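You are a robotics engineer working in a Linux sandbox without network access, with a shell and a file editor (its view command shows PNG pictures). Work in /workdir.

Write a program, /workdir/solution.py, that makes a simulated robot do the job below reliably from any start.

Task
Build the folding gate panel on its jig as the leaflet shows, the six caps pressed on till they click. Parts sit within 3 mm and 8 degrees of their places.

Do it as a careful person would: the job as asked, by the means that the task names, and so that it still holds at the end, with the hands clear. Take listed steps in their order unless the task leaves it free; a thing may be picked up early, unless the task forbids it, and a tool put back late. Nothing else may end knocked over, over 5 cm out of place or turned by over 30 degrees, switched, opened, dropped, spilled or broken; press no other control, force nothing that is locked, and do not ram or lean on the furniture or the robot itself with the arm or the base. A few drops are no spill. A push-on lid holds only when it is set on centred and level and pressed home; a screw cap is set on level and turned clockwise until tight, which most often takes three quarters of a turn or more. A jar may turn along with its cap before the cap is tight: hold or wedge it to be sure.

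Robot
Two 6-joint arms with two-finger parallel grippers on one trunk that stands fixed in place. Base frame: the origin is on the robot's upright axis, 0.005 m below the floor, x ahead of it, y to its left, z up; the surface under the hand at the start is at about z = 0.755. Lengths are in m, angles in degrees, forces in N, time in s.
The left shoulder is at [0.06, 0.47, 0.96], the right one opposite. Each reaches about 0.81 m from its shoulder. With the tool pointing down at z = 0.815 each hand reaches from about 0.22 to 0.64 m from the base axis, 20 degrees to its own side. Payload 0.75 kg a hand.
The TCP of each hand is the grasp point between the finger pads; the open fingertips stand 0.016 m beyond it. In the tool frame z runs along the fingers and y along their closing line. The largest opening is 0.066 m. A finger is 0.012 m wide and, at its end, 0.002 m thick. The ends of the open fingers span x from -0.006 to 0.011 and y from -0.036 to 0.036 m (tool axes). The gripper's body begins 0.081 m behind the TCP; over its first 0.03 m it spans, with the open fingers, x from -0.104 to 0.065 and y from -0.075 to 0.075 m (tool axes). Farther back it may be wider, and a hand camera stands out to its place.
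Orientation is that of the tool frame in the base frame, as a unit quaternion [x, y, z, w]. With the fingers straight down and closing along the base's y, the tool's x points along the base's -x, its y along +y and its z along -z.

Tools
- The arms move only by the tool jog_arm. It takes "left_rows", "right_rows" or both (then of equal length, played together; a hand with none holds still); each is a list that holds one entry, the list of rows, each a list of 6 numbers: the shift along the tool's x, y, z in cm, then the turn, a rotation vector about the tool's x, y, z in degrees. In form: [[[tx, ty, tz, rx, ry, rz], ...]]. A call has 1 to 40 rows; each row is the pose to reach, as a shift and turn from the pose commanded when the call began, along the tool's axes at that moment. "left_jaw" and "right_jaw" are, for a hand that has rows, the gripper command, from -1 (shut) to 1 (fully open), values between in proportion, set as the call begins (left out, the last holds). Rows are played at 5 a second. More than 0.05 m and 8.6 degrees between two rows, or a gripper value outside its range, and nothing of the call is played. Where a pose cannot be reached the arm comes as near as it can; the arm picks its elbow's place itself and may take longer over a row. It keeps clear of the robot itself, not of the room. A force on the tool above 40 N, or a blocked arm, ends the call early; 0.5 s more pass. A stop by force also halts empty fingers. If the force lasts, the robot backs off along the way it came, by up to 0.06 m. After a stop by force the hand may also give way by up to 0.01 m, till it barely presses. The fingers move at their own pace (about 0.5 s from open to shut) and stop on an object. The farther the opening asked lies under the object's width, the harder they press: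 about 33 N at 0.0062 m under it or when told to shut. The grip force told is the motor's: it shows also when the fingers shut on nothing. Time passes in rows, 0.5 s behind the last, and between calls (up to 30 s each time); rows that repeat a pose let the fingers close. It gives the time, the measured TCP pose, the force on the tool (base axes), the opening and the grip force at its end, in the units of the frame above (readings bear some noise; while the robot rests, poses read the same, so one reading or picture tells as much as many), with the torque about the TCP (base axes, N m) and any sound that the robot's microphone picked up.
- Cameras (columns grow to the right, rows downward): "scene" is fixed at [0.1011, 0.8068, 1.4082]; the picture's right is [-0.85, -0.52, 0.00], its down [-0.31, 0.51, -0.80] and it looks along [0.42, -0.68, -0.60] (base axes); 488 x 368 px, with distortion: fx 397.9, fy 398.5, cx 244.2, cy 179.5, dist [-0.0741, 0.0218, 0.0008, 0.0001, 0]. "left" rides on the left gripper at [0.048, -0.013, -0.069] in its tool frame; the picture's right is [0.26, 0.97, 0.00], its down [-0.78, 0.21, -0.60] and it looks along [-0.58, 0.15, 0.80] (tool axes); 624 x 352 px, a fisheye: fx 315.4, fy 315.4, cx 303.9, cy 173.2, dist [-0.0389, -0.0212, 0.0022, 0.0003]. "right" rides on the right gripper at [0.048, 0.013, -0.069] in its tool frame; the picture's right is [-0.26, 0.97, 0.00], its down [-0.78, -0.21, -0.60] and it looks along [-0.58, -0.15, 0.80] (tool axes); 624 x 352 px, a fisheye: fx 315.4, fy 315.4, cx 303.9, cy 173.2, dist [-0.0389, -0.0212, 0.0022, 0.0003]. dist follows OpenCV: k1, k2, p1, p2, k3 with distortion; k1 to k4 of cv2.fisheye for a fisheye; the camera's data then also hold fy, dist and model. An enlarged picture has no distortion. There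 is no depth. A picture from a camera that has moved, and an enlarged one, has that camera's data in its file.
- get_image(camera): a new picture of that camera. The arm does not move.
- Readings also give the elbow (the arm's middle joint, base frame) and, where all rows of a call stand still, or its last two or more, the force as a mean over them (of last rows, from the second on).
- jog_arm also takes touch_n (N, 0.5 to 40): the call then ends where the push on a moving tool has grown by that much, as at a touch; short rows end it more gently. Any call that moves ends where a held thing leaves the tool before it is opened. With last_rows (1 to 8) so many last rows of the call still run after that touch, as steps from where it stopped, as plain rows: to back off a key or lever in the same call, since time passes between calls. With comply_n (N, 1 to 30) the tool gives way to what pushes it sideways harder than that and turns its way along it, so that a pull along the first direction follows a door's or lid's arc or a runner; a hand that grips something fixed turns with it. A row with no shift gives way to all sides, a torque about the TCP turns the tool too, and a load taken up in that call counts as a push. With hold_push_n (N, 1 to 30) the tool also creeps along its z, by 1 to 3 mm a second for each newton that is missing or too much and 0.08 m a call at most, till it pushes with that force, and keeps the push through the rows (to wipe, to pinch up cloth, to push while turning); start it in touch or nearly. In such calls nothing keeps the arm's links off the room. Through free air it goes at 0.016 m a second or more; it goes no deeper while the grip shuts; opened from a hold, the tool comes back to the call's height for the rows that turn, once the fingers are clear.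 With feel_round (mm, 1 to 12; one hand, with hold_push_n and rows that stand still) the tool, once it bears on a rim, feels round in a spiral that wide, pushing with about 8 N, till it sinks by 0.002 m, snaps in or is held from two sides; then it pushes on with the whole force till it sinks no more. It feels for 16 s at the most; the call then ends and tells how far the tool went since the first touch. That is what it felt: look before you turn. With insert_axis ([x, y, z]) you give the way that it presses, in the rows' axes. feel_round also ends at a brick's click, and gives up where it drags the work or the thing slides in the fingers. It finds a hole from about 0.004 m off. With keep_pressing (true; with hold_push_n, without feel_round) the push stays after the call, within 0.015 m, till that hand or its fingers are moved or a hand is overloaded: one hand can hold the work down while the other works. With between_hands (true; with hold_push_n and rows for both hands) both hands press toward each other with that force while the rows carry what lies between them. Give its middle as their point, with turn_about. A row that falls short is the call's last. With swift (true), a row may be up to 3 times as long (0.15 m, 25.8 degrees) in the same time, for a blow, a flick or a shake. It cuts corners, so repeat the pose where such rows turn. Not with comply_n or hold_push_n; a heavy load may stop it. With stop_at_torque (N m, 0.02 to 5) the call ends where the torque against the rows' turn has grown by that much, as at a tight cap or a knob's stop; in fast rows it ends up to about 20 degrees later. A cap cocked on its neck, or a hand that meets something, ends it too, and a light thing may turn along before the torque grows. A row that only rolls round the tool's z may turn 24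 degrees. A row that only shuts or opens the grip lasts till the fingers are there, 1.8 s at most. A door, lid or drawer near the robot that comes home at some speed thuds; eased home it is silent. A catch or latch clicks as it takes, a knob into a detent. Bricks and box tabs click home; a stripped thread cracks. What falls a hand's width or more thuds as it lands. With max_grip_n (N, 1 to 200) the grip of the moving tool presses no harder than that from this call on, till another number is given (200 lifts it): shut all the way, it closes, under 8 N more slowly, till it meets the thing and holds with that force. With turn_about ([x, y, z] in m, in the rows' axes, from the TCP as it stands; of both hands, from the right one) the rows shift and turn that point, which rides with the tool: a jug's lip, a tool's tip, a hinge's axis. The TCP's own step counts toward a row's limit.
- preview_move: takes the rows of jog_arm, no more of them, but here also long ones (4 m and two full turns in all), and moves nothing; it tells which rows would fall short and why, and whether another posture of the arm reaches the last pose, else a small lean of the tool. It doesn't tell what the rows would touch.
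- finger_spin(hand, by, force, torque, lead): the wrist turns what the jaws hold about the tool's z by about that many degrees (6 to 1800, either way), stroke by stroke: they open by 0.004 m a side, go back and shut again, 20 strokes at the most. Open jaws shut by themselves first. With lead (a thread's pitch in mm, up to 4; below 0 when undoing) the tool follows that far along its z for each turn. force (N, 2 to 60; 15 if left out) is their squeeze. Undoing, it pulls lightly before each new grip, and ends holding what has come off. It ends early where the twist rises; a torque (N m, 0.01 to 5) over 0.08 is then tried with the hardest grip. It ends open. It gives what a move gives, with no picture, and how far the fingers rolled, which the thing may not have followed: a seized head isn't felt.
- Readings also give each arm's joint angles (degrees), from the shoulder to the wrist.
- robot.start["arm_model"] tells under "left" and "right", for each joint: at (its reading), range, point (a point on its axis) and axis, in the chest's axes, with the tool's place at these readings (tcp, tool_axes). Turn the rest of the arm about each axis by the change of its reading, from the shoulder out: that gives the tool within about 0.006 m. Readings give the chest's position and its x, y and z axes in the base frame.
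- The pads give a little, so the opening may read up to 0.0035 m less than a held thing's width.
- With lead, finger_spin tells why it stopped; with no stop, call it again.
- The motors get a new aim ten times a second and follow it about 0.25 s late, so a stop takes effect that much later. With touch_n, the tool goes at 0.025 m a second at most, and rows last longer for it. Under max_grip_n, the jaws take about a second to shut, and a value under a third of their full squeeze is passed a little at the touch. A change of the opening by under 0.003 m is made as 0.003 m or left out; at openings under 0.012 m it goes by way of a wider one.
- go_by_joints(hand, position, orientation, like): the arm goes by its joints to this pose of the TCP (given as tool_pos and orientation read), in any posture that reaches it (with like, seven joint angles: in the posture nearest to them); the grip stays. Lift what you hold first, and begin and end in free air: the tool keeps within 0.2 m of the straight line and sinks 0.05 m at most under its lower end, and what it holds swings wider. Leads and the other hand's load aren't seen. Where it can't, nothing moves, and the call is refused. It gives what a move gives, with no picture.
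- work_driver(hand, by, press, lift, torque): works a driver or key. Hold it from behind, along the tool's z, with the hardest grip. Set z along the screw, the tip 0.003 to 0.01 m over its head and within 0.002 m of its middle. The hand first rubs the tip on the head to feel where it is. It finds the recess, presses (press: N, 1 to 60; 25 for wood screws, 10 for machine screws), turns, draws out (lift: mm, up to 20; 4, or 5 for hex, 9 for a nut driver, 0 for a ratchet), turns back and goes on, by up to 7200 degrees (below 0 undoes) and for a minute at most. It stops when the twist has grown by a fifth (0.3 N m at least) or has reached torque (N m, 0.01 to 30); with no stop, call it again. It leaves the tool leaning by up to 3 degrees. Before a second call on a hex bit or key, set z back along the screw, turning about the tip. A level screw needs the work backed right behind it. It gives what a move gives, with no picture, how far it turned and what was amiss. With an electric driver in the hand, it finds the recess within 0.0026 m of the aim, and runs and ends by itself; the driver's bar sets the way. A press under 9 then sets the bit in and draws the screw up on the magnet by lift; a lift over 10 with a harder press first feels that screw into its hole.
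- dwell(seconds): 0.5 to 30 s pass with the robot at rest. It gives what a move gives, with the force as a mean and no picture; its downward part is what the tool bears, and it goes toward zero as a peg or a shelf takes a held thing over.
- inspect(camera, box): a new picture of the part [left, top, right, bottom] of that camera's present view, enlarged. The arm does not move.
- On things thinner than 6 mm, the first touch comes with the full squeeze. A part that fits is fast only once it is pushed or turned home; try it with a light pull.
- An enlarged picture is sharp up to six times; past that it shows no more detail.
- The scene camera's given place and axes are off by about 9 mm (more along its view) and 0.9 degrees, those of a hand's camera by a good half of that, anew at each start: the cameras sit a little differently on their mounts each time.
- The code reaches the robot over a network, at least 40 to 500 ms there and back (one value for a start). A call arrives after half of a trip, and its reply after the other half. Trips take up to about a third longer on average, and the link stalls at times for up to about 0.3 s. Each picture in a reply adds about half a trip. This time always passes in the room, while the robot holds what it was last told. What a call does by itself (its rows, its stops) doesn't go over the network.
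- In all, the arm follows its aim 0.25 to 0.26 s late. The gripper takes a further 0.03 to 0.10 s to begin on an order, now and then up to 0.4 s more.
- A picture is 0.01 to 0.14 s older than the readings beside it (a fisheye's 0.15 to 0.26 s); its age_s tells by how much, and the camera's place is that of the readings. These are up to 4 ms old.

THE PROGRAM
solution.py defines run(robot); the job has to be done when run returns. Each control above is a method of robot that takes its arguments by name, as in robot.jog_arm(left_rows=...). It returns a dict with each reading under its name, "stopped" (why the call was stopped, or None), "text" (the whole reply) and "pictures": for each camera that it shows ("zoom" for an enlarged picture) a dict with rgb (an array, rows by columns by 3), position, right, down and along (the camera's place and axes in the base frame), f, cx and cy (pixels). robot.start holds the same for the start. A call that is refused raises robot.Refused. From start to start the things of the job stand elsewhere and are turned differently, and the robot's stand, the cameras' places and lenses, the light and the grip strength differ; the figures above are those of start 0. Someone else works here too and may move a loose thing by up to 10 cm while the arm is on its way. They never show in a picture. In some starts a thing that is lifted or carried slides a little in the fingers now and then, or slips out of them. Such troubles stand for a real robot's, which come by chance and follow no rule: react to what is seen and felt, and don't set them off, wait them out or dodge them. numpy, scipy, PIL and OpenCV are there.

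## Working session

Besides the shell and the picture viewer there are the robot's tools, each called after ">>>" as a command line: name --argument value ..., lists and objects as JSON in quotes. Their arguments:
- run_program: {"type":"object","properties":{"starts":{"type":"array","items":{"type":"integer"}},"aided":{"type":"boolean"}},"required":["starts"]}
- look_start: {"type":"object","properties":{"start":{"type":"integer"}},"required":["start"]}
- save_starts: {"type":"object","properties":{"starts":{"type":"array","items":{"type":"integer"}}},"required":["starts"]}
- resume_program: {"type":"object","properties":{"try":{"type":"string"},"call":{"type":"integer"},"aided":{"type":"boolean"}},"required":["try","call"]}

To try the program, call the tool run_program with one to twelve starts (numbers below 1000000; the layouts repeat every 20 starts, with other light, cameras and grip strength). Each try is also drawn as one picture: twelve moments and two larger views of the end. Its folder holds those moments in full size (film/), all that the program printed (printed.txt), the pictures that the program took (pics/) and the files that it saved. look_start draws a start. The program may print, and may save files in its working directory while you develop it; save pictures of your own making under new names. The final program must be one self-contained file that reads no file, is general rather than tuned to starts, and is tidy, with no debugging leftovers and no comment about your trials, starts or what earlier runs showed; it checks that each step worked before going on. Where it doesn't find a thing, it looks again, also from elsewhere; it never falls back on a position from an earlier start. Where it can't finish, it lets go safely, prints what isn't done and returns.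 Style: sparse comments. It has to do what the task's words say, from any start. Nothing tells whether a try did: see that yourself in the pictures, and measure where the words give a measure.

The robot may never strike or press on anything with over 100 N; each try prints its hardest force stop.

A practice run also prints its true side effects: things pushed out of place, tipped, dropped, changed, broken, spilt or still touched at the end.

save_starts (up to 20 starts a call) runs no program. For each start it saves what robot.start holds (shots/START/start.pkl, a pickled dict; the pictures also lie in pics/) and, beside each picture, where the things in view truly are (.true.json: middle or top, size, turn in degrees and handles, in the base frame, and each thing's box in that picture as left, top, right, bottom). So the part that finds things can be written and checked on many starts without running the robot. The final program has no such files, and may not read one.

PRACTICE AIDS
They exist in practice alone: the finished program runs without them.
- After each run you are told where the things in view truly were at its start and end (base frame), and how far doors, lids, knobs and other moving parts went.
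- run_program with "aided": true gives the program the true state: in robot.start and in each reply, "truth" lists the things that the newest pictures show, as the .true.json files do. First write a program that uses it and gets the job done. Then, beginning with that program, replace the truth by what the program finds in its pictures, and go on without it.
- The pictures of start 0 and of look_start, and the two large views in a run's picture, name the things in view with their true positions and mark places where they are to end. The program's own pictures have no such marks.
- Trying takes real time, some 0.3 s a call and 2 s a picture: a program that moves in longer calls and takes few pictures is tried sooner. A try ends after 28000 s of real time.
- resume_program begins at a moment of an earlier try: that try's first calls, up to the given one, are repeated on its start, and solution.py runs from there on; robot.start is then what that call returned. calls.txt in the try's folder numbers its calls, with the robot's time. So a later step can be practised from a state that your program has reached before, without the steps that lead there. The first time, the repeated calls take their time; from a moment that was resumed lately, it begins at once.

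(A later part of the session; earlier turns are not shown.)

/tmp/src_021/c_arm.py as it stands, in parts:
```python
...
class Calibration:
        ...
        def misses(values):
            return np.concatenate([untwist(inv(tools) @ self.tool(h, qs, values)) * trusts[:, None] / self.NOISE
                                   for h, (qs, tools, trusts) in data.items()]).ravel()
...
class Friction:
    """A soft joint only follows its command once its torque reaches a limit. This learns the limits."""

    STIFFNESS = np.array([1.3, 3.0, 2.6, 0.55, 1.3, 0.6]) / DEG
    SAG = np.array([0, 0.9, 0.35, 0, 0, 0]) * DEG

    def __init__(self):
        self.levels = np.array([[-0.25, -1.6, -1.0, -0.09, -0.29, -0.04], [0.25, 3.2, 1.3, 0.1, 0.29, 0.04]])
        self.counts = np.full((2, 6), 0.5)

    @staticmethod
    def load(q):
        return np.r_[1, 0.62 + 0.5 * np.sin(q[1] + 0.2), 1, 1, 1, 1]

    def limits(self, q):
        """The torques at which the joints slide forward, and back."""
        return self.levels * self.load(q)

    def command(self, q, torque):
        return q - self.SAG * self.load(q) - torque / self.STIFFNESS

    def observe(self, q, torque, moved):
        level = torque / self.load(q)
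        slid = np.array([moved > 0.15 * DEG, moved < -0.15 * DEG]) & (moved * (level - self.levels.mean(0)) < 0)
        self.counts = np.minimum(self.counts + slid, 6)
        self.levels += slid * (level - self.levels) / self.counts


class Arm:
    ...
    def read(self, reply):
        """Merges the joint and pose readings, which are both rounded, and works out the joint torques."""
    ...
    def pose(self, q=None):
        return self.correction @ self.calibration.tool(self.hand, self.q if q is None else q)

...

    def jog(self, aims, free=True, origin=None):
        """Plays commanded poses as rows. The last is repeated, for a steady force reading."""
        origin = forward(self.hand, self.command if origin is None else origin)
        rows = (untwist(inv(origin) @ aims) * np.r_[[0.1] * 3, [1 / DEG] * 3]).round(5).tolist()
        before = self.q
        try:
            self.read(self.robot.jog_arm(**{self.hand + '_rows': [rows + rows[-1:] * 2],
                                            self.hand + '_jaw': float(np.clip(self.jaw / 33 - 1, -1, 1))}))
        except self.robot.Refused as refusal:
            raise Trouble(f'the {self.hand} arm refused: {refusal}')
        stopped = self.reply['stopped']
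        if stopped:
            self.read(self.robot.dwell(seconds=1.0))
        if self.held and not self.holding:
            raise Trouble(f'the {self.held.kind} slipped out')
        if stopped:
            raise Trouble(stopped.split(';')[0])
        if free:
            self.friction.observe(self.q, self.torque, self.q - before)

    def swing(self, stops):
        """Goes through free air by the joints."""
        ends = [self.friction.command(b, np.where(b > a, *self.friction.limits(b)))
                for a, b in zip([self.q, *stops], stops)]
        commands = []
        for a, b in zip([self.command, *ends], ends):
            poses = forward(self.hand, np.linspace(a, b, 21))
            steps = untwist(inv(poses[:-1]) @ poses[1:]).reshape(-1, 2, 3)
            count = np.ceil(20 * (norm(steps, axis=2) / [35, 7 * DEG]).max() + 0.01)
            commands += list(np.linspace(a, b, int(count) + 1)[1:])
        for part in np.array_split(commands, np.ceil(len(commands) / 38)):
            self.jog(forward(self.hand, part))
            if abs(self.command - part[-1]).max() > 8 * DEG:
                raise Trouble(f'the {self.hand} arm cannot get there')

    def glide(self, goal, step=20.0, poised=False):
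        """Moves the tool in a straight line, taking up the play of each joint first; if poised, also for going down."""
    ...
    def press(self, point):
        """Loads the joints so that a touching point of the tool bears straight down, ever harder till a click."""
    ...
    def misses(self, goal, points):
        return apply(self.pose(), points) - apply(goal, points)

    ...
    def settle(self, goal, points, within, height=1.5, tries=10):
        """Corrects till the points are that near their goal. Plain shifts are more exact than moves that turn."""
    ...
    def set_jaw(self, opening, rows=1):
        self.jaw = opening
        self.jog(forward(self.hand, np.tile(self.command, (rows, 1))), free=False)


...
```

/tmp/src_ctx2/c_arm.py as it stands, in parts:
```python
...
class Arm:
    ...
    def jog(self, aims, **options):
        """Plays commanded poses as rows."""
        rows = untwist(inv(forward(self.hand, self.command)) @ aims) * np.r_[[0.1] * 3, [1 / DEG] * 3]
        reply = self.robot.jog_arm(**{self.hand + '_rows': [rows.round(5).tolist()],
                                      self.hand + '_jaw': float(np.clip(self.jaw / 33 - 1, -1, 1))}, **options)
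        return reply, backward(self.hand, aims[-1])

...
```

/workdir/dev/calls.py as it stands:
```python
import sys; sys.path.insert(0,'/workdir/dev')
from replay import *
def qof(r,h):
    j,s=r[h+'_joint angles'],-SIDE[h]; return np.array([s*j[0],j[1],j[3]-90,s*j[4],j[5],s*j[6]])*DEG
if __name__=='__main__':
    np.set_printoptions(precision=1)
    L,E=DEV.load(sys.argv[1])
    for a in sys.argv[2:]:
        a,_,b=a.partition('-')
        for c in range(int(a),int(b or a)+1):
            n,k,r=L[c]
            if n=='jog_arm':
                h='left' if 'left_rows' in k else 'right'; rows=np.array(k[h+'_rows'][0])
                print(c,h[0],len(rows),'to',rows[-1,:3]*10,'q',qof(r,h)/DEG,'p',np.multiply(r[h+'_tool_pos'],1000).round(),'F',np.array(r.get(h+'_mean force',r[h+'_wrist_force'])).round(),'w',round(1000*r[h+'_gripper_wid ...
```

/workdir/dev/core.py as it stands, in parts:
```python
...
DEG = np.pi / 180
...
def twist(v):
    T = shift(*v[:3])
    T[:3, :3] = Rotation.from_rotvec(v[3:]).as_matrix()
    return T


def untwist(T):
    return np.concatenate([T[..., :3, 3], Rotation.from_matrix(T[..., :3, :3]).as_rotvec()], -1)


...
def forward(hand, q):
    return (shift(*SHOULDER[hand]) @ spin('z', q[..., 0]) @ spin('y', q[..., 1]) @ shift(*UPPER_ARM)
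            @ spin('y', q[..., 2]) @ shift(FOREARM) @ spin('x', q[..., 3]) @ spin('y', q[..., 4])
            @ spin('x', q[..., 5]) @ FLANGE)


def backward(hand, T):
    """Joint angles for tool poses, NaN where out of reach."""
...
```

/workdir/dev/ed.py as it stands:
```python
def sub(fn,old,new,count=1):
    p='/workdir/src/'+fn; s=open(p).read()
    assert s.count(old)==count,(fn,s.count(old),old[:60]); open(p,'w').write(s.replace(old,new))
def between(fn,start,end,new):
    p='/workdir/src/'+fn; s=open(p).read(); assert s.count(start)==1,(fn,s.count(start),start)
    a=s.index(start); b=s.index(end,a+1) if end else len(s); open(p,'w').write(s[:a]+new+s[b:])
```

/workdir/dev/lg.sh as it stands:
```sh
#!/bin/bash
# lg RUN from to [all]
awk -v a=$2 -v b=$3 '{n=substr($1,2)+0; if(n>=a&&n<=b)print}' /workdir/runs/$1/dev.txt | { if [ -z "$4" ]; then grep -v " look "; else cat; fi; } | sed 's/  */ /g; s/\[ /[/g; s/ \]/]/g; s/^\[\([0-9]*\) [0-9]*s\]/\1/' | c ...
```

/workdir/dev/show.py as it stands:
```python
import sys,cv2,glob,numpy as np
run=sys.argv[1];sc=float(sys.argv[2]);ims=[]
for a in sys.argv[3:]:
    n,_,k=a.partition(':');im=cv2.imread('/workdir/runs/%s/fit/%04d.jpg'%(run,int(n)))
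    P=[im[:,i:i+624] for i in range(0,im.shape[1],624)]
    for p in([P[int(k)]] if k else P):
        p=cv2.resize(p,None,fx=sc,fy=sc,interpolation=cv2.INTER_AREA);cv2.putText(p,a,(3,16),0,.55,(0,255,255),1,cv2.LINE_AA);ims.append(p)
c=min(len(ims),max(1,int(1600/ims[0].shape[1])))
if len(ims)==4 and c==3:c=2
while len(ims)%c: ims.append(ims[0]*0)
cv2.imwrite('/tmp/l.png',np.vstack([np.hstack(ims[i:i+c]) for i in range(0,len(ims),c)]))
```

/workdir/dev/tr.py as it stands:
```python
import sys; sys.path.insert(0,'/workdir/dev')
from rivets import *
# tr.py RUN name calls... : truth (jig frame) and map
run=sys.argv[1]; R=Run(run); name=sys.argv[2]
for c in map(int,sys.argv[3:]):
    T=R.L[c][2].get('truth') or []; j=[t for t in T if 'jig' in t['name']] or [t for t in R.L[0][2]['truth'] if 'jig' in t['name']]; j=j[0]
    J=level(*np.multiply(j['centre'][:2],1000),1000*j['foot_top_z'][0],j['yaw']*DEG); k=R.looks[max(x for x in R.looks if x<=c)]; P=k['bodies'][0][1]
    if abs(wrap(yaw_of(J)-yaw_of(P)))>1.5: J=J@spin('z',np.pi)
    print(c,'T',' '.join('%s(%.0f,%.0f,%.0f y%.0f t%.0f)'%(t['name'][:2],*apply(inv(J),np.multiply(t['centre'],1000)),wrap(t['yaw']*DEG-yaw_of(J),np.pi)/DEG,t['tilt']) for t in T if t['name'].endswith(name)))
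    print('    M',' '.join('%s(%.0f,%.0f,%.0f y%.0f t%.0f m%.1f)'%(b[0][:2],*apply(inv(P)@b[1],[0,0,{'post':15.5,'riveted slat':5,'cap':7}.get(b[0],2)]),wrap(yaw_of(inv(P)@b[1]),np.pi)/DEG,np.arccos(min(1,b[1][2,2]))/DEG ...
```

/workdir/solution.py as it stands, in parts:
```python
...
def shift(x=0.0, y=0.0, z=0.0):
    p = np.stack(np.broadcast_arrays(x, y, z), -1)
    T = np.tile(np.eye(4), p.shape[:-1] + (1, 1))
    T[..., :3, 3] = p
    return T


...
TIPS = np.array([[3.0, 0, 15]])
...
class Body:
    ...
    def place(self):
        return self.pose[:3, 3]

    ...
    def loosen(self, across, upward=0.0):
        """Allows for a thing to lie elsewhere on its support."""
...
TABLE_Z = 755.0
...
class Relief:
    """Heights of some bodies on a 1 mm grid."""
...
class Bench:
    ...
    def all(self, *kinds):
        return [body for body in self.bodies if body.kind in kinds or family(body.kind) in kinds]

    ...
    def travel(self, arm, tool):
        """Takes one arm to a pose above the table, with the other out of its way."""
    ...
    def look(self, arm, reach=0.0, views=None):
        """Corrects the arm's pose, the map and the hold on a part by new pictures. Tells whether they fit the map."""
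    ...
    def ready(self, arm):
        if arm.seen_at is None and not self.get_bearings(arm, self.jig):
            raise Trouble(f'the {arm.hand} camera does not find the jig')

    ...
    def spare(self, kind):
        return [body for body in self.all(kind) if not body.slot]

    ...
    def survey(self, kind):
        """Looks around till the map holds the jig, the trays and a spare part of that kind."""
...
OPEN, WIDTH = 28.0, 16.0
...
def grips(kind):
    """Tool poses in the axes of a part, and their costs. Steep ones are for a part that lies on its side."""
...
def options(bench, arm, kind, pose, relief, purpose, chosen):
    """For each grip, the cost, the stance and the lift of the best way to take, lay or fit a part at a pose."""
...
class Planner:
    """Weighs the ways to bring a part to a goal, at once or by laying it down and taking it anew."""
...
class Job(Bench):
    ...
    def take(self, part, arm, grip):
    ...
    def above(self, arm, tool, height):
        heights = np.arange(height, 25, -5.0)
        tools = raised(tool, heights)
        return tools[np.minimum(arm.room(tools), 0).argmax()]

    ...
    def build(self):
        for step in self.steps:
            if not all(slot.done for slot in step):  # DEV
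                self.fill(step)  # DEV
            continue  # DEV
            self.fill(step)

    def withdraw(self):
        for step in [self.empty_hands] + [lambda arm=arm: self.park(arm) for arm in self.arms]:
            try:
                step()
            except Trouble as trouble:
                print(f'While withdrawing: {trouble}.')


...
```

View /tmp/l.png

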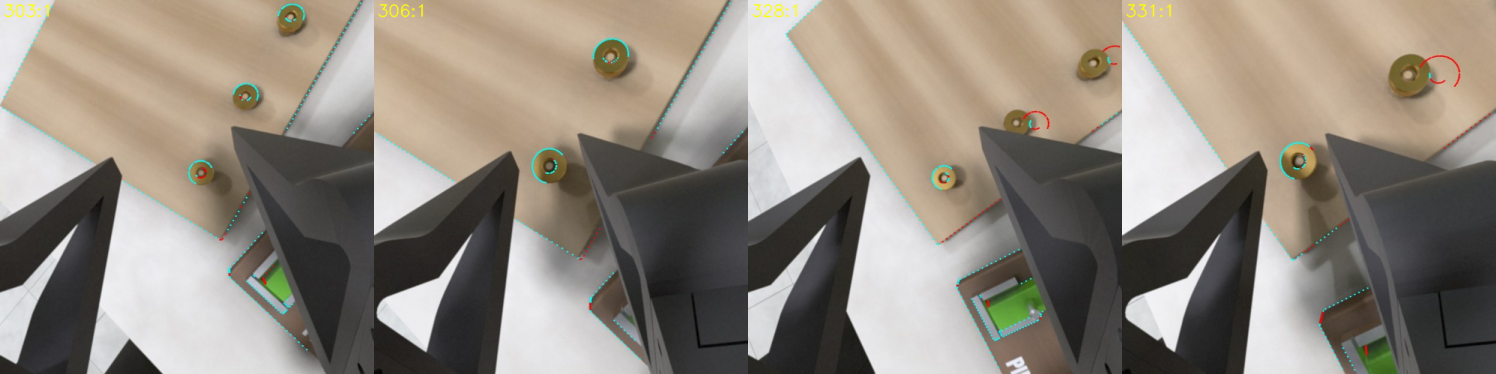

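```bash
cd /workdir
python - <<'E'
import sys; sys.path.insert(0,'dev')
from ed import *
f='src/c_arm.py'
sub(f,"STIFFNESS = np.array([1.3, 3.0,","STIFFNESS = np.array([1.5, 3.0,")
sub(f,"""[[-0.25, -1.6, -1.0, -0.09, -0.29, -0.04], [0.25, 3.2, 1.3, 0.1, 0.29, 0.04]])
        self.counts = np.full((2, 6), 0.5)""","""[[-0.3, -1.6, -1.0, -0.09, -0.29, -0.04], [0.3, 3.2, 1.3, 0.1, 0.29, 0.04]])
        self.counts = np.tile(self.MEMORY / 12, (2, 1))""")
sub(f,"""    SAG = np.array([0, 0.9, 0.35, 0, 0, 0]) * DEG
""","""    SAG = np.array([0, 0.9, 0.35, 0, 0, 0]) * DEG
    MEMORY = np.array([48, 6, 6, 6, 6, 6])
""")
sub(f,"""        self.counts = np.minimum(self.counts + slid, 6)
        self.levels += slid * (level - self.levels) / self.counts""","""        self.counts = np.minimum(self.counts + slid, self.MEMORY)
        most = np.ptp(self.levels, axis=0) / 4
        self.levels += slid * np.clip(level - self.levels, -most, most) / self.counts""")
between(f,"    def jog(self","        try:\n            self.read(self.robot.jog_arm",'''    def jog(self, aims, free=True, origin=None):
        """Plays commanded poses as rows. The last step is eased out, and its end is held for a steady force reading."""
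        aims = np.r_[[forward(self.hand, self.command if origin is None else origin)], aims]
        rows = untwist(inv(aims[0]) @ aims) * np.r_[[0.1] * 3, [1 / DEG] * 3]
        last = rows[-1] - rows[-2]
        rows = np.r_[rows[1:-1], rows[-1] - np.outer([0.55, 0.2, 0, 0, 0] if norm(last) > 1e-3 else [0, 0, 0], last)]
        before, waist = self.q, self.torque[0]
''')
sub(f,"[rows + rows[-1:] * 2]","[rows.round(5).tolist()]")
sub(f,"""            self.friction.observe(self.q, self.torque, self.q - before)
""","""            self.friction.observe(self.q, self.torque, self.q - before)
        # The waist's torque reads noisily, but it can be foretold from the commands.
        for step in np.diff(backward(self.hand, aims)[:, 0]):
            waist = np.clip(waist - step * Friction.STIFFNESS[0], *self.friction.levels[:, 0])
        if abs(waist - self.torque[0]) < 0.45:
            self.torque[0] += 0.7 * (waist - self.torque[0])
""")
sub(f,"len(commands) / 38","len(commands) / 36")
E
sed -n '/def jog/,/def swing/p' src/c_arm.py; cat dev/build.py dev/ed.py
```

```text
    def jog(self, aims, free=True, origin=None):
        """Plays commanded poses as rows. The last is repeated, for a steady force reading."""
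        origin = forward(self.hand, self.command if origin is None else origin)
        rows = (untwist(inv(origin) @ aims) * np.r_[[0.1] * 3, [1 / DEG] * 3]).round(5).tolist()
        before = self.q
        try:
            self.read(self.robot.jog_arm(**{self.hand + '_rows': [rows + rows[-1:] * 2],
                                            self.hand + '_jaw': float(np.clip(self.jaw / 33 - 1, -1, 1))}))
        except self.robot.Refused as refusal:
            raise Trouble(f'the {self.hand} arm refused: {refusal}')
        stopped = self.reply['stopped']
        if stopped:
            self.read(self.robot.dwell(seconds=1.0))
        if self.held and not self.holding:
            raise Trouble(f'the {self.held.kind} slipped out')
        if stopped:
            raise Trouble(stopped.split(';')[0])
        if free:
            self.friction.observe(self.q, self.torque, self.q - before)

    def swing(self, stops):
import sys,glob,re
src=''.join(open(f).read() for f in sorted(glob.glob('/workdir/src/[a-y]_*.py')))
if len(sys.argv)>1 and sys.argv[1]=='final':
    out='\n'.join(l for l in src.split('\n') if not l.endswith('# DEV'))
    open('/workdir/solution.py','w').write(out)
else:
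    src=src.replace('import itertools\n','import itertools, sys; sys.path.insert(0,"/workdir/dev"); import devhook as DEV\n',1)
    open('/workdir/dev/core.py','w').write(src)
    if len(sys.argv)>1 and sys.argv[1]!='core':
        extra=open(sys.argv[1]).read() if sys.argv[1]!='dev' else ''
        open('/workdir/solution.py','w').write(src+'\n'+extra+'\nrun=DEV.wrap(run,globals())\n')
def sub(fn,old,new,count=1):
    p='/workdir/src/'+fn; s=open(p).read()
    assert s.count(old)==count,(fn,s.count(old),old[:60]); open(p,'w').write(s.replace(old,new))
def between(fn,start,end,new):
    p='/workdir/src/'+fn; s=open(p).read(); assert s.count(start)==1,(fn,s.count(start),start)
    a=s.index(start); b=s.index(end,a+1) if end else len(s); open(p,'w').write(s[:a]+new+s[b:])Traceback (most recent call last):
  File "<stdin>", line 4, in <module>
  File "/workdir/dev/ed.py", line 2, in sub
    p='/workdir/src/'+fn; s=open(p).read()
                            ~~~~^^^
FileNotFoundError: [Errno 2] No such file or directory: '/workdir/src/src/c_arm.py'
```

```bash
cd /workdir; python - <<'E'
import sys; sys.path.insert(0,'dev')
from ed import *
f='c_arm.py'
sub(f,"STIFFNESS = np.array([1.3, 3.0,","STIFFNESS = np.array([1.5, 3.0,")
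sub(f,"""[[-0.25, -1.6, -1.0, -0.09, -0.29, -0.04], [0.25, 3.2, 1.3, 0.1, 0.29, 0.04]])
        self.counts = np.full((2, 6), 0.5)""","""[[-0.3, -1.6, -1.0, -0.09, -0.29, -0.04], [0.3, 3.2, 1.3, 0.1, 0.29, 0.04]])
        self.counts = np.tile(self.MEMORY / 12, (2, 1))""")
sub(f,"""    SAG = np.array([0, 0.9, 0.35, 0, 0, 0]) * DEG
""","""    SAG = np.array([0, 0.9, 0.35, 0, 0, 0]) * DEG
    MEMORY = np.array([48, 6, 6, 6, 6, 6])
""")
sub(f,"""        self.counts = np.minimum(self.counts + slid, 6)
        self.levels += slid * (level - self.levels) / self.counts""","""        self.counts = np.minimum(self.counts + slid, self.MEMORY)
        most = np.ptp(self.levels, axis=0) / 4
        self.levels += slid * np.clip(level - self.levels, -most, most) / self.counts""")
between(f,"    def jog(self","        try:\n            self.read(self.robot.jog_arm",'''    def jog(self, aims, free=True, origin=None):
        """Plays commanded poses as rows. The last step is eased out, and its end is held for a steady force reading."""
        aims = np.r_[[forward(self.hand, self.command if origin is None else origin)], aims]
        rows = untwist(inv(aims[0]) @ aims) * np.r_[[0.1] * 3, [1 / DEG] * 3]
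        last = rows[-1] - rows[-2]
        rows = np.r_[rows[1:-1], rows[-1] - np.outer([0.55, 0.2, 0, 0, 0] if norm(last) > 1e-3 else [0, 0, 0], last)]
        before, waist = self.q, self.torque[0]
''')
sub(f,"[rows + rows[-1:] * 2]","[rows.round(5).tolist()]")
sub(f,"""            self.friction.observe(self.q, self.torque, self.q - before)
""","""            self.friction.observe(self.q, self.torque, self.q - before)
        # The waist's torque reads noisily, but it can be foretold from the commands.
        for step in np.diff(backward(self.hand, aims)[:, 0]):
            waist = np.clip(waist - step * Friction.STIFFNESS[0], *self.friction.levels[:, 0])
        if abs(waist - self.torque[0]) < 0.45:
            self.torque[0] += 0.7 * (waist - self.torque[0])
""")
E
cat > /tmp/exp1.py <<'E'
import os
def grip_test(robot):
    job = Job(robot)
    job.survey('spacer')
    pl = min([Planner(job, p) for p in job.spare('spacer')], key=lambda p: p.take[:, 9].min())
    part = pl.part; arm = job.arms[pl.take[:, 9].argmin()]; job.ready(arm)
    relief = Relief([b for b in job.bodies if b is not part], 2)
    z0 = part.pose[2, 3]
    for g in (9,):
      grip = pl.grips[g]
      _, (stance,), _ = options(job, arm, 'spacer', part.pose, relief, 'take', grip[None])
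      arm.jaw = 50.0
      job.travel(arm, job.above(arm, part.pose @ stance @ grip, 70))
      for h in (0.5, 1.7):
        for along in (0, 3, -2, 5):
          for force in (8, 200):
            arm.jaw = OPEN
            T = lambda dz: part.pose @ stance @ shift(0, along, 3 + h + dz) @ grip
            arm.glide(T(10), 12, poised=True)
            for b in job.all('post tray', 'spacer', 'post'): b.loosen(4)
            job.look(arm, 10)
            p0 = part.place.copy()
            arm.read(robot.jog_arm(**{arm.hand + '_rows': [[[0] * 6] * 2]}, max_grip_n=force))
            arm.glide(T(2.5), 6, poised=True)
            arm.settle(T(0), TIPS, 0.7, 0.4, tries=6)
            miss = (part.pose @ stance)[:3, :3].T @ arm.misses(T(0), TIPS)[0]
            arm.set_jaw(0.0, rows=6)
            w = [arm.opening]
            if force < 200 and arm.opening > 10:
                arm.read(robot.jog_arm(**{arm.hand + '_rows': [[[0] * 6] * 5], arm.hand + '_jaw': -1.0}, max_grip_n=200)); w.append(arm.opening)
            arm.set_jaw(OPEN, rows=2)
            print('force', force, 'side %.1f along %.1f h %.1f' % (miss[0], along + miss[1], h + miss[2]), 'w', np.round(w, 1), 'at', np.round(p0[:2]))
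            if min(w) < 10:
                arm.jaw = 50.0; arm.glide(T(60), 12)
                for k in range(2):
                    for b in job.all('post tray', 'spacer', 'post'): b.loosen(8)
                    job.look(arm, 22)
    job.withdraw()

old_let_go = Job.let_go
def let_go(self, arm):
    if arm.holding and arm.held.kind == 'cap' and arm.held.place[2] > TABLE_Z + 30 and not arm.clicked:
        arm.press(arm.hold[:3, 3]); print('in fingers', arm.clicked)
    old_let_go(self, arm)
Job.let_go = let_go
def cap_test(robot):
    job = Job(robot); job.steps = [job.steps[0], job.steps[5][2:]]
    try: job.build()
    except Trouble as t: print(t)
    job.withdraw()
run = grip_test if os.getcwd().endswith('37') else cap_test
E
python dev/build.py /tmp/exp1.py && python -c "import ast;ast.parse(open('solution.py').read())"
```

```text
(no output)
```

>>> run_program --starts '[37,20]' --aided true

```text
start 37: the program ran to its end; ended at 7 s after 5 calls; force stops 0; side effects: none; picture: runs/027_start37/film.png
truly, at the start (base frame, m): gate jig middle [0.476, -0.079, 0.752], turned -93.0 degrees; gate post middle [0.483, 0.208, 0.768], turned -81.0 degrees; gate post middle [0.476, 0.255, 0.768], turned -81.0 degrees; gate post middle [0.469, 0.303, 0.768], turned -81.0 degrees; riveted slat middle [0.444, -0.327, 0.767], turned -93.0 degrees; plain slat middle [0.446, -0.286, 0.764], turned -93.0 degrees; riveted slat middle [0.44, -0.409, 0.767], turned -93.0 degrees; plain slat middle [0.442, -0.368, 0.764], turned -93.0 degrees; brass spacer middle [0.403, 0.135, 0.763], turned -81.0 degrees; brass spacer middle [0.463, 0.144, 0.763], turned -81.0 degrees; brass spacer middle [0.522, 0.153, 0.763], turned -81.0 degrees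; brass spacer middle [0.581, 0.162, 0.763], turned -81.0 degrees; press cap middle [0.359, -0.437, 0.759], turned -16.0 degrees; press cap middle [0.387, -0.479, 0.759], turned 98.0 degrees; press cap middle [0.507, -0.489, 0.759], turned -162.0 degrees; press cap middle [0.304, -0.456, 0.749], turned 86.0 degrees
truly, at the end (base frame, m): gate jig middle [0.476, -0.079, 0.752], turned -93.0 degrees; gate post middle [0.483, 0.208, 0.768], turned -81.0 degrees; gate post middle [0.476, 0.255, 0.768], turned -81.0 degrees; gate post middle [0.469, 0.303, 0.768], turned -81.0 degrees; riveted slat middle [0.444, -0.327, 0.767], turned -93.0 degrees; plain slat middle [0.446, -0.286, 0.764], turned -93.0 degrees; riveted slat middle [0.44, -0.409, 0.767], turned -93.0 degrees; plain slat middle [0.442, -0.368, 0.764], turned -93.0 degrees; brass spacer middle [0.403, 0.135, 0.763], turned -81.0 degrees; brass spacer middle [0.463, 0.144, 0.763], turned -81.0 degrees; brass spacer middle [0.522, 0.153, 0.763], turned -81.0 degrees; brass spacer middle [0.581, 0.162, 0.763], turned -81.0 degrees; press cap middle [0.359, -0.437, 0.759], turned -16.0 degrees; press cap middle [0.387, -0.479, 0.759], turned 98.0 degrees; press cap middle [0.507, -0.489, 0.759], turned -162.0 degrees; press cap middle [0.304, -0.456, 0.749], turned 86.0 degrees
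", line 1018, in get_bearings
    self.hover(arm, np.array(place, float), 400, turn)
    ~~~~~~~~~~^^^^^^^^^^^^^^^^^^^^^^^^^^^^^^^^^^^^^^^^
  File "solution.py", line 941, in hover
    self.travel(arm, tools[np.nanargmin(cost)])
    ~~~~~~~~~~~^^^^^^^^^^^^^^^^^^^^^^^^^^^^^^^^
  File "solution.py", line 914, in travel
    arm.swing(self.route(arm, q))
    ~~~~~~~~~^^^^^^^^^^^^^^^^^^^^
  File "solution.py", line 734, in swing
    self.jog(forward(self.hand, part))
    ~~~~~~~~^^^^^^^^^^^^^^^^^^^^^^^^^^
  File "solution.py", line 707, in jog
    raise Trouble(f'the {self.hand} arm refused: {refusal}')
<run_path>.Trouble: the right arm refused: row 27 steps farther than a row can; nothing moved

real 5 s cpu 0 s

start 20: the program ran to its end; ended at 46 s after 54 calls; force stops 0; side effects: none; picture: runs/027_start20/film.png
truly, at the start (base frame, m): gate jig middle [0.495, 0.057, 0.766], turned 5.0 degrees; gate post middle [0.518, 0.382, 0.782], turned -62.0 degrees; gate post middle [0.495, 0.425, 0.782], turned -62.0 degrees; gate post middle [0.472, 0.467, 0.782], turned -62.0 degrees; riveted slat middle [0.558, -0.192, 0.782], turned -82.0 degrees; plain slat middle [0.553, -0.152, 0.779], turned -82.0 degrees; riveted slat middle [0.569, -0.273, 0.782], turned -82.0 degrees; plain slat middle [0.564, -0.233, 0.779], turned -82.0 degrees; brass spacer middle [0.467, 0.287, 0.778], turned -62.0 degrees; brass spacer middle [0.52, 0.315, 0.778], turned -62.0 degrees; brass spacer middle [0.573, 0.344, 0.778], turned -62.0 degrees; brass spacer middle [0.626, 0.372, 0.778], turned -62.0 degrees; press cap middle [0.463, -0.354, 0.774], turned 174.0 degrees; press cap middle [0.514, -0.337, 0.774], turned 8.0 degrees; press cap middle [0.548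, -0.319, 0.774], turned 51.0 degrees; press cap middle [0.587, -0.315, 0.774], turned -26.0 degrees
truly, at the end (base frame, m): gate jig middle [0.495, 0.057, 0.766], turned 5.0 degrees; gate post middle [0.518, 0.382, 0.782], turned -62.0 degrees; gate post middle [0.495, 0.425, 0.782], turned -62.0 degrees; gate post middle [0.472, 0.467, 0.782], turned -62.0 degrees; riveted slat middle [0.558, -0.192, 0.782], turned -82.0 degrees; plain slat middle [0.553, -0.152, 0.779], turned -82.0 degrees; riveted slat middle [0.569, -0.273, 0.782], turned -82.0 degrees; plain slat middle [0.564, -0.233, 0.779], turned -82.0 degrees; brass spacer middle [0.467, 0.287, 0.778], turned -62.0 degrees; brass spacer middle [0.52, 0.315, 0.778], turned -62.0 degrees; brass spacer middle [0.573, 0.344, 0.778], turned -62.0 degrees; brass spacer middle [0.626, 0.372, 0.778], turned -62.0 degrees; press cap middle [0.463, -0.354, 0.774], turned 174.0 degrees; press cap middle [0.514, -0.337, 0.774], turned 8.0 degrees; press cap middle [0.548, -0.319, 0.774], turned 51.0 degrees; press cap middle [0.587, -0.315, 0.774], turned -26.0 degrees
Trying again: the right arm refused: row 28 steps farther than a row can; nothing moved.
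a post could not be fitted
real 29 s cpu 1 s
```

```bash
cd /workdir; python - <<'E'
import sys; sys.path.insert(0,'dev')
from ed import *
f='c_arm.py'
between(f,"        rows = untwist(inv(aims[0]) @ aims)","        before, waist",'''        last = untwist(inv(aims[-1]) @ aims[-2])
        ending = [aims[-1] @ twist(share * last) for share in (0.55, 0.2, 0, 0, 0)[2 * int(norm(last) < 1e-6):]]
        rows = untwist(inv(aims[0]) @ np.r_[aims[1:-1], ending]) * np.r_[[0.1] * 3, [1 / DEG] * 3]
''')
sub(f,"len(commands) / 38","len(commands) / 36")
E
python dev/build.py /tmp/exp1.py
```

```text
(no output)
```

>>> run_program --starts '[37,20]' --aided true

```text
start 37: the program ran to its end; ended at 377 s after 238 calls; force stops 0; side effects: none; picture: runs/028_start37/film.png
truly, at the start (base frame, m): gate jig middle [0.476, -0.079, 0.752], turned -93.0 degrees; gate post middle [0.483, 0.208, 0.768], turned -81.0 degrees; gate post middle [0.476, 0.255, 0.768], turned -81.0 degrees; gate post middle [0.469, 0.303, 0.768], turned -81.0 degrees; riveted slat middle [0.444, -0.327, 0.767], turned -93.0 degrees; plain slat middle [0.446, -0.286, 0.764], turned -93.0 degrees; riveted slat middle [0.44, -0.409, 0.767], turned -93.0 degrees; plain slat middle [0.442, -0.368, 0.764], turned -93.0 degrees; brass spacer middle [0.403, 0.135, 0.763], turned -81.0 degrees; brass spacer middle [0.463, 0.144, 0.763], turned -81.0 degrees; brass spacer middle [0.522, 0.153, 0.763], turned -81.0 degrees; brass spacer middle [0.581, 0.162, 0.763], turned -81.0 degrees; press cap middle [0.359, -0.437, 0.759], turned -16.0 degrees; press cap middle [0.387, -0.479, 0.759], turned 98.0 degrees; press cap middle [0.507, -0.489, 0.759], turned -162.0 degrees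; press cap middle [0.304, -0.456, 0.749], turned 86.0 degrees
truly, at the end (base frame, m): gate jig middle [0.476, -0.079, 0.752], turned -93.0 degrees; gate post middle [0.484, 0.208, 0.768], turned -81.0 degrees; gate post middle [0.477, 0.255, 0.768], turned -81.0 degrees; gate post middle [0.47, 0.303, 0.768], turned -81.0 degrees; riveted slat middle [0.444, -0.327, 0.767], turned -93.0 degrees; plain slat middle [0.446, -0.286, 0.764], turned -93.0 degrees; riveted slat middle [0.44, -0.409, 0.767], turned -93.0 degrees; plain slat middle [0.442, -0.368, 0.764], turned -93.0 degrees; brass spacer middle [0.405, 0.136, 0.763], turned -83.0 degrees; brass spacer middle [0.523, 0.153, 0.763], turned -81.0 degrees; brass spacer middle [0.582, 0.163, 0.763], turned -81.0 degrees; press cap middle [0.359, -0.437, 0.759], turned -16.0 degrees; press cap middle [0.387, -0.479, 0.759], turned 98.0 degrees; press cap middle [0.507, -0.489, 0.759], turned -162.0 degrees; press cap middle [0.304, -0.456, 0.749], turned 86.0 degrees; press cap middle [0.453, -0.484, 0.759], turned -38.0 degrees
force 8 side -0.6 along -0.0 h -0.2 w [16.2 15.7] at [402. 130.]
force 200 side 0.4 along 1.6 h -0.1 w [15.7] at [402. 130.]
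force 8 side -0.5 along 1.5 h -0.5 w [16.2 15.7] at [403. 130.]
force 200 side 1.2 along 3.0 h -1.0 w [15.7] at [403. 130.]
force 8 side -0.6 along -1.8 h 0.2 w [15.1 14.6] at [402. 130.]
force 200 side -0.1 along -1.1 h -0.8 w [14.8] at [402. 129.]
force 8 side -0.6 along 5.1 h 0.5 w [15.1 14.6] at [403. 130.]
force 200 side -0.0 along 5.0 h -0.3 w [14.6] at [404. 131.]
force 8 side -0.4 along -0.5 h 1.4 w [15.4 14.6] at [403. 130.]
force 200 side 0.8 along -1.2 h 0.5 w [14.6] at [403. 129.]
force 8 side 0.5 along 2.6 h -0.2 w [15.4 14.6] at [403. 130.]
force 200 side -0.4 along 2.8 h 1.5 w [14.3] at [402. 130.]
force 8 side -0.1 along -2.2 h 1.2 w [15.4 14.6] at [403. 129.]
force 200 side 0.3 along -1.6 h 1.5 w [14.6] at [403. 129.]
force 8 side -0.1 along 5.0 h -0.1 w [15.1 14.6] at [402. 130.]
force 200 side -0.1 along 5.4 h 1.9 w [0.] at [403. 129.]
real 347 s cpu 13 s

start 20: the program ran to its end; ended at 894 s after 583 calls; force stops 0; side effects: none; picture: runs/028_start20/film.png
truly, at the start (base frame, m): gate jig middle [0.495, 0.057, 0.766], turned 5.0 degrees; gate post middle [0.518, 0.382, 0.782], turned -62.0 degrees; gate post middle [0.495, 0.425, 0.782], turned -62.0 degrees; gate post middle [0.472, 0.467, 0.782], turned -62.0 degrees; riveted slat middle [0.558, -0.192, 0.782], turned -82.0 degrees; plain slat middle [0.553, -0.152, 0.779], turned -82.0 degrees; riveted slat middle [0.569, -0.273, 0.782], turned -82.0 degrees; plain slat middle [0.564, -0.233, 0.779], turned -82.0 degrees; brass spacer middle [0.467, 0.287, 0.778], turned -62.0 degrees; brass spacer middle [0.52, 0.315, 0.778], turned -62.0 degrees; brass spacer middle [0.573, 0.344, 0.778], turned -62.0 degrees; brass spacer middle [0.626, 0.372, 0.778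], turned -62.0 degrees; press cap middle [0.463, -0.354, 0.774], turned 174.0 degrees; press cap middle [0.514, -0.337, 0.774], turned 8.0 degrees; press cap middle [0.548, -0.319, 0.774], turned 51.0 degrees; press cap middle [0.587, -0.315, 0.774], turned -26.0 degrees
truly, at the end (base frame, m): gate jig middle [0.495, 0.057, 0.766], turned 5.0 degrees; gate post middle [0.371, 0.045, 0.785], turned 5.0 degrees; gate post middle [0.495, 0.057, 0.785], turned 5.0 degrees; gate post middle [0.619, 0.068, 0.785], turned 5.0 degrees; riveted slat middle [0.558, -0.192, 0.782], turned -82.0 degrees; plain slat middle [0.561, -0.135, 0.779], turned -83.0 degrees; riveted slat middle [0.569, -0.273, 0.782], turned -82.0 degrees; plain slat middle [0.564, -0.233, 0.779], turned -82.0 degrees; brass spacer middle [0.467, 0.287, 0.778], turned -62.0 degrees; brass spacer middle [0.52, 0.315, 0.778], turned -62.0 degrees; brass spacer middle [0.573, 0.344, 0.778], turned -62.0 degrees; brass spacer middle [0.626, 0.372, 0.778], turned -62.0 degrees; press cap middle [0.612, 0.152, 0.799], turned -96.0 degrees; press cap middle [0.488, 0.142, 0.799], turned 27.0 degrees; press cap middle [0.469, -0.01, 0.777], turned 39.0 degrees; press cap middle [0.627, -0.017, 0.799], turned -28.0 degrees
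in fingers True
in fingers True
Trying again: the cap does not go on.
Trying again: the cap is not where it should be.
in fingers True
Trying again: the cap does not go on.
in fingers True
real 1153 s cpu 45 s
```

```bash
cd /workdir; W=100 dev/lg.sh 028_start20 140 600 | grep -v "part \|guides\|retry\|load" | tr '\n' ';' | sed 's/push/p/g; s/SETTLED/S/g; s/DOWN/D/g; s/PRESS/P/g'
```

```text
152 TAKE miss [0.46 0.01 -0.38] p -0.42;164 S [0.86 0.13 0.14] play 0.00;165 D -0.5 [-0.66 1.34 0.56] p 0.87;170 PLAN cap left tilt 27 off 2 cost 0.11 ;182 TAKE miss [-0.51 -0.25 -0.41] p -1.34;195 S [0.31 -0.22 0.36] play 0.18;196 D 7.5 [0.85 -0.29 -0.68] p 0.46;197 D 4.0 [-0.35 -0. -1.64] p -3.15;199 SEEN [-0.34 0.17 -6.76];200 D 1.8 [-0.36 0.32 0.21] p 0.87;201 P [0.86 -0.35 -0.53] [-10.49 4.98 8.64];202 SOUND heard snap;202 P [0.28 0.09 -1.56] [8.97 -4.01 13.23];208 PUT 0.98 0.97/113 col 0.87 [-0.34 0.43 0.];208 DONE cap ((1, 1),);208 PLAN cap right tilt 27 off 2 cost 3.15 rest [-62.5 -66.67 14.5 -0.];212 jig 0.50 0.39 -> 0.75 0.67 [2.08 6.58 0.35];219 TAKE miss [-0.45 0.23 -0.38] p -0.27;232 S [0.42 0.36 0.38] play 0.25;233 D -0.5 [0.37 0.4 1.03] p 0.71;238 PLAN cap left tilt 27 off 2 cost 0.11 ;250 TAKE miss [0.36 0.01 0.18] p -0.74;263 S [0.34 -0.17 0.42] play 0.16;264 D 7.5 [0.41 -0.36 -2.07] p -0.15;265 D 4.0 [0.59 -0.63 -0.65] p -0.3;267 SEEN [0.68 -0.56 -5.44];268 D 1.8 [1.09 -0.41 0.83] p -0.95;269 P [-0.36 0.45 -0.28] [8.9 -4.77 7.37];270 P [-0.2 0.45 -0.22] [1.84 -1.56 9.54];271 P [-0.05 0.63 -0.51] [0.51 -0.97 12.83];272 SOUND heard snap;272 P [-0.52 0.62 -1.58] [-1.58 0.12 16.88];278 PUT 0.97 0.95/105 col 0.89 [-0.6 0.39 0.];278 DONE cap ((0, 1),);278 PLAN cap right tilt 45 off 1 cost 2.36 ;282 jig 0.42 0.30 -> 0.69 0.63 [3.22 -4.98 -0.48];287 TAKE miss [-0.44 0.38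 0.58] p 0.16;302 S [12.43 3.07 42.9] play 0.00;304 SEEN [14.32 4.06 47.43];308 S [10.45 1.7 40.55] play 0.00;310 SEEN [10.68 2.08 43.07];314 S [6.93 3.1 34.87] play 0.00;316 SEEN [7.02 3.27 37.52];320 S [6.54 2.85 33.48] play 0.00;322 SEEN [6.67 3.08 36.69];326 S [5.08 3.08 32.57] play 0.00;328 SEEN [5.2 3.32 35.43];332 S [9.29 -2.16 31.03] play 0.00;334 SEEN [9.29 -1.94 34.12];338 S [8.99 -0.31 30.35] play 0.00;340 SEEN [9.02 -0.12 33.3];341 TROUBLE the cap does not go on;358 S [0.82 -0.66 -0.66] play 0.15;359 D -0.5 [0.58 0.48 1.79] p -0.46;364 TROUBLE the cap is not where it should be;372 PLAN cap right tilt 45 off 1 cost 2.1 ;380 TAKE miss [-0.34 0.11 0.52] p 0.61;392 S [-0.02 -0.14 -0.85] play 0.09;393 D 7.5 [-0.07 -0.34 0.09] p 0.21;394 D 4.0 [0.57 0.24 3.02] p 0.52;396 SEEN [0.73 -0.01 -1.42];409 S [0.05 -0.54 -0.97] play 0.37;410 D 7.5 [0.31 -0.22 0.96] p 1.02;411 D 4.0 [1.01 0.99 2.38] p 0.37;413 SEEN [0.94 0.88 -2.53];414 D 1.8 [0.51 0.66 1.5] p -1.34;415 P [0.06 -0.25 -0.98] [2.29 1.39 5.99];416 P [0.46 -0.37 -1.25] [11.69 7.42 10.91];417 P [0.74 -0.12 -1.3] [9.46 6.04 14.02];418 P [0.68 -0.28 -1.39] [-10.82 -6.1 18.15];419 SOUND heard snap;419 P [0.66 -0.45 -2.66] [13.59 8.82 21.83];425 PUT 0.74 0.69/102 col 0.87 [1.36 0.25 0.];425 DONE cap ((1, -1),);425 PLAN cap right tilt 27 off 2 cost 0.11 ;434 TAKE miss [-0.45 -0.31 -0.34] p -0.32;447 S [0.47 -0.09 0.09] play 0.00;448 D 7.5 [1.57 1.31 4.58] p 3.31;450 SEEN [1.35 1.41 3.24];456 S [-0.1 -0.12 0.24] play 0.26;457 D 7.5 [1.44 1.37 4.65] p 3.97;459 SEEN [1.43 1.26 3.34];466 S [0.62 0.27 0.68] play 0.16;467 D 7.5 [0.93 0.43 5.15] p 3.76;469 SEEN [0.89 0.32 3.47];483 S [-0.3 1.43 0.56] play 0.00;484 D 7.5 [1.56 2.2 5.14] p 3.39;486 SEEN [1.36 2.03 3.63];494 S [-0.53 -0.47 0.38] play 0.25;495 D 7.5 [0.06 -0.12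 4.69] p 2.92;497 SEEN [0.03 -0.11 3.45];505 S [0.04 0.32 0.66] play 0.31;506 D 7.5 [1.34 1.23 4.95] p 1.95;507 D 4.0 [4.18 4.11 8.24] p 5.32;509 SEEN [3.75 3.96 3.35];515 S [-0.27 0.69 0.52] play 0.12;516 D 7.5 [1.48 1.92 4.85] p 3.86;518 SEEN [1.39 2. 3.28];519 TROUBLE the cap does not go on;527 S [-1.1 1.18 -0.45] play 0.00;528 D 0.9 [0.06 1.99 3.] p 3.54;533 PLAN cap right tilt 27 off 2 cost 0.11 ;543 TAKE miss [-0.33 0.89 -0.12] p -0.7;556 S [-0.42 -0.58 -1.33] play 0.38;557 D 7.5 [-0.14 0.19 0.36] p 0.86;558 D 4.0 [0. 0.98 2.92] p 3.16;560 SEEN [0.25 0.92 -2.23];568 S [0.23 0.14 0.63] play 0.17;569 D 7.5 [1.72 0.93 1.8] p 0.01;570 D 4.0 [-0.32 1.17 0.57] p -1.94;572 SEEN [-0.19 1.13 -4.61];573 D 1.8 [-0.69 0.81 -0.1] p 1.06;574 P [0.85 0.21 -0.37] [-1.96 -1.46 7.6];575 P [1.26 0.29 -0.66] [4.15 3.84 13.25];576 SOUND heard snap;576 P [1.13 0.25 -1.51] [4.43 3.2 16.];582 PUT 0.98 0.95/109 col 0.88 [-0.64 0.74 0.];582 DONE cap ((0, -1),);
```

```bash
cd /workdir; W=130 dev/lg.sh 028_start20 288 304 all;  python dev/calls.py 028_start20 292-302 | cut -c1-200; W=130 dev/lg.sh 028_start20 426 447; python dev/tr.py 028_start20 cap 364 429 443 449 | cut -c1-180; python dev/show.py 028_start20 0.5 304 364:1 432:1 450:1 560:1
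```

```text
291 look r reach 5 match 1227/1683 jig 0.60 0.48 cam [-0.7 0.29 0.01 -0.03 0.08 -0.03]
291 load 0.99 0.96/87 w 15 [-0.17 0.17 -0.15 0.08 0.01 0.]
295 look r reach 4 match 427/666 jig 0.63 0.51 cam [1.17 -0.68 0.28 -0.11 0.05 0.17]
295 retry 0.73 0.62 0.8 0.78 4 [-0.01 0.7 -2.24]
295 load 0.80 0.78/93 w 15 [-0.54 0.55 -2.25 -0.18 -0.06 -0.01]
295 guides [123.83 -0.54]
298 look r reach 3 match 411/615 jig 0.53 0.44 cam [0.72 -0.13 -0.52 0.05 0.03 -0.21]
298 retry 0.75 0.63 0.81 0.8 5 [0.35 1.41 -3.07]
298 load 0.81 0.80/92 w 15 [-0.38 -1.6 -1.7 -24.7 -0.15 -0.41]
302 SETTLED [12.43 3.07 42.9] play 0.00
304 look r reach 5 match 341/459 jig 0.81 0.65 cam [0.41 -1.94 -2.05 0.13 -0.19 -0.06]
304 load 0.92 0.87/93 w 15 [0.04 1.44 -1.46 0.67 -0.02 0.01]
304 SEEN [14.32 4.06 47.43]
292 r 8 to [ 34.5   5.3 -32.1] q [ 0.6 29.5  8.6 60.2 50.7 67.6] p [ 546. -331.  868.] F [ 2.  1. -7.] w 15 []
293 r 20 to [192.7 -25.7 216.7] q [ 34.3  52.1 -34.6  21.3  30.5 147.8] p [613. -48. 866.] F [-15.  -9.   2.] w 15 []
296 r 8 to [-15.   -8.   42.3] q [ 35.1  60.5 -42.7  20.7  29.8 148.6] p [623. -32. 822.] F [-17. -12.   4.] w 15 []
299 r 5 to [ 0.9 -1.7  1.6] q [ 35.4  61.1 -43.7  20.1  30.  149.5] p [623. -28. 822.] F [-19. -13.   3.] w 15 ['nudge']
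300 r 5 to [ 0.7  3.4 -2.2] q [ 35.3  61.1 -43.7  20.2  30.2 149.1] p [623. -29. 822.] F [-8. -4.  1.] w 15 ['nudge']
301 r 5 to [ 0.5  0.9 -0.1] q [ 35.2  61.1 -44.2  20.2  30.7 149.1] p [624. -29. 824.] F [-18. -12.   2.] w 15 ['nudge']
302 r 11 to [-11.1  -0.5   0.7] q [ 33.3  56.4 -23.1 138.9  23.5  31.3] p [633. -32. 862.] F [ 1.  1. 25.] w 15 ['glide']
428 part 0.85 0.78/95 w 50 [0.46 -0.31 0. 0. 0. 0.]
431 part 0.95 0.89/143 w 28 [-0.22 -0.67 0. 0. 0. 0.]
434 TAKE miss [-0.45 -0.31 -0.34] push -0.32
438 load 1.00 0.99/119 w 15 [-0.12 0.34 2.29 -1.14 0.43 0.01]
442 load 0.98 0.94/105 w 15 [0.05 -0.01 0.56 -0.04 0.02 0.]
442 guides [-0.08 -0.84]
445 load 0.90 0.88/114 w 15 [0.06 -0. 0.06 -0.01 0.01 0.]
447 SETTLED [0.47 -0.09 0.09] play 0.00
364 T pr(125,85,43 y79 t0) pr(0,85,43 y22 t0) pr(-54,-77,21 y38 t180) pr(59,-379,18 y-31 t0)
    M ca(105,-386,18 y-6 t0 m0.0) ca(54,-376,18 y-6 t0 m0.0) ca(147,-384,18 y-6 t0 m0.9) ca(-31,-67,22 y30 t90 m0.0) ca(-0,85,44 y-6 t0 m0.0) ca(125,85,44 y-6 t0 m1.0)
429 T pr(125,84,43 y79 t0) pr(0,85,43 y22 t0) pr(-54,-77,21 y38 t180) pr(125,-85,43 y-33 t0)
    M ca(105,-386,18 y-6 t0 m0.0) ca(124,-85,43 y-6 t0 m0.9) ca(147,-384,18 y-6 t0 m0.0) ca(-0,85,44 y-6 t0 m0.8) ca(125,85,44 y-6 t0 m0.0) ca(-55,-76,21 y-6 t0 m0.9)
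443 T pr(125,84,43 y79 t0) pr(0,85,43 y22 t0) pr(-1,-88,56 y28 t179) pr(125,-85,43 y-33 t0)
    M ca(105,-386,18 y-6 t0 m0.0) ca(124,-85,43 y-6 t0 m0.8) ca(147,-384,18 y-6 t0 m0.3) ca(-0,85,44 y-6 t0 m0.7) ca(125,85,44 y-6 t0 m1.0) ca(-11,-104,104 y-36 t0 m1.0)
449 T pr(125,84,43 y79 t0) pr(0,85,43 y22 t0) pr(2,-84,52 y27 t178) pr(125,-85,43 y-33 t0)
    M ca(105,-386,18 y-6 t0 m0.0) ca(124,-85,43 y-6 t0 m0.8) ca(147,-384,18 y-6 t0 m0.0) ca(-0,85,44 y-6 t0 m0.6) ca(125,85,44 y-6 t0 m0.0) ca(-2,-88,60 y-36 t1 m0.9)[ WARN:0@0.016] global loadsave.cpp:275 findDecoder imread_('/workdir/runs/028_start20/fit/0432.jpg'): can't open/read file: check file path/integrity
Traceback (most recent call last):
  File "/workdir/dev/show.py", line 5, in <module>
    P=[im[:,i:i+624] for i in range(0,im.shape[1],624)]
                                      ^^^^^^^^
AttributeError: 'NoneType' object has no attribute 'shape'
```

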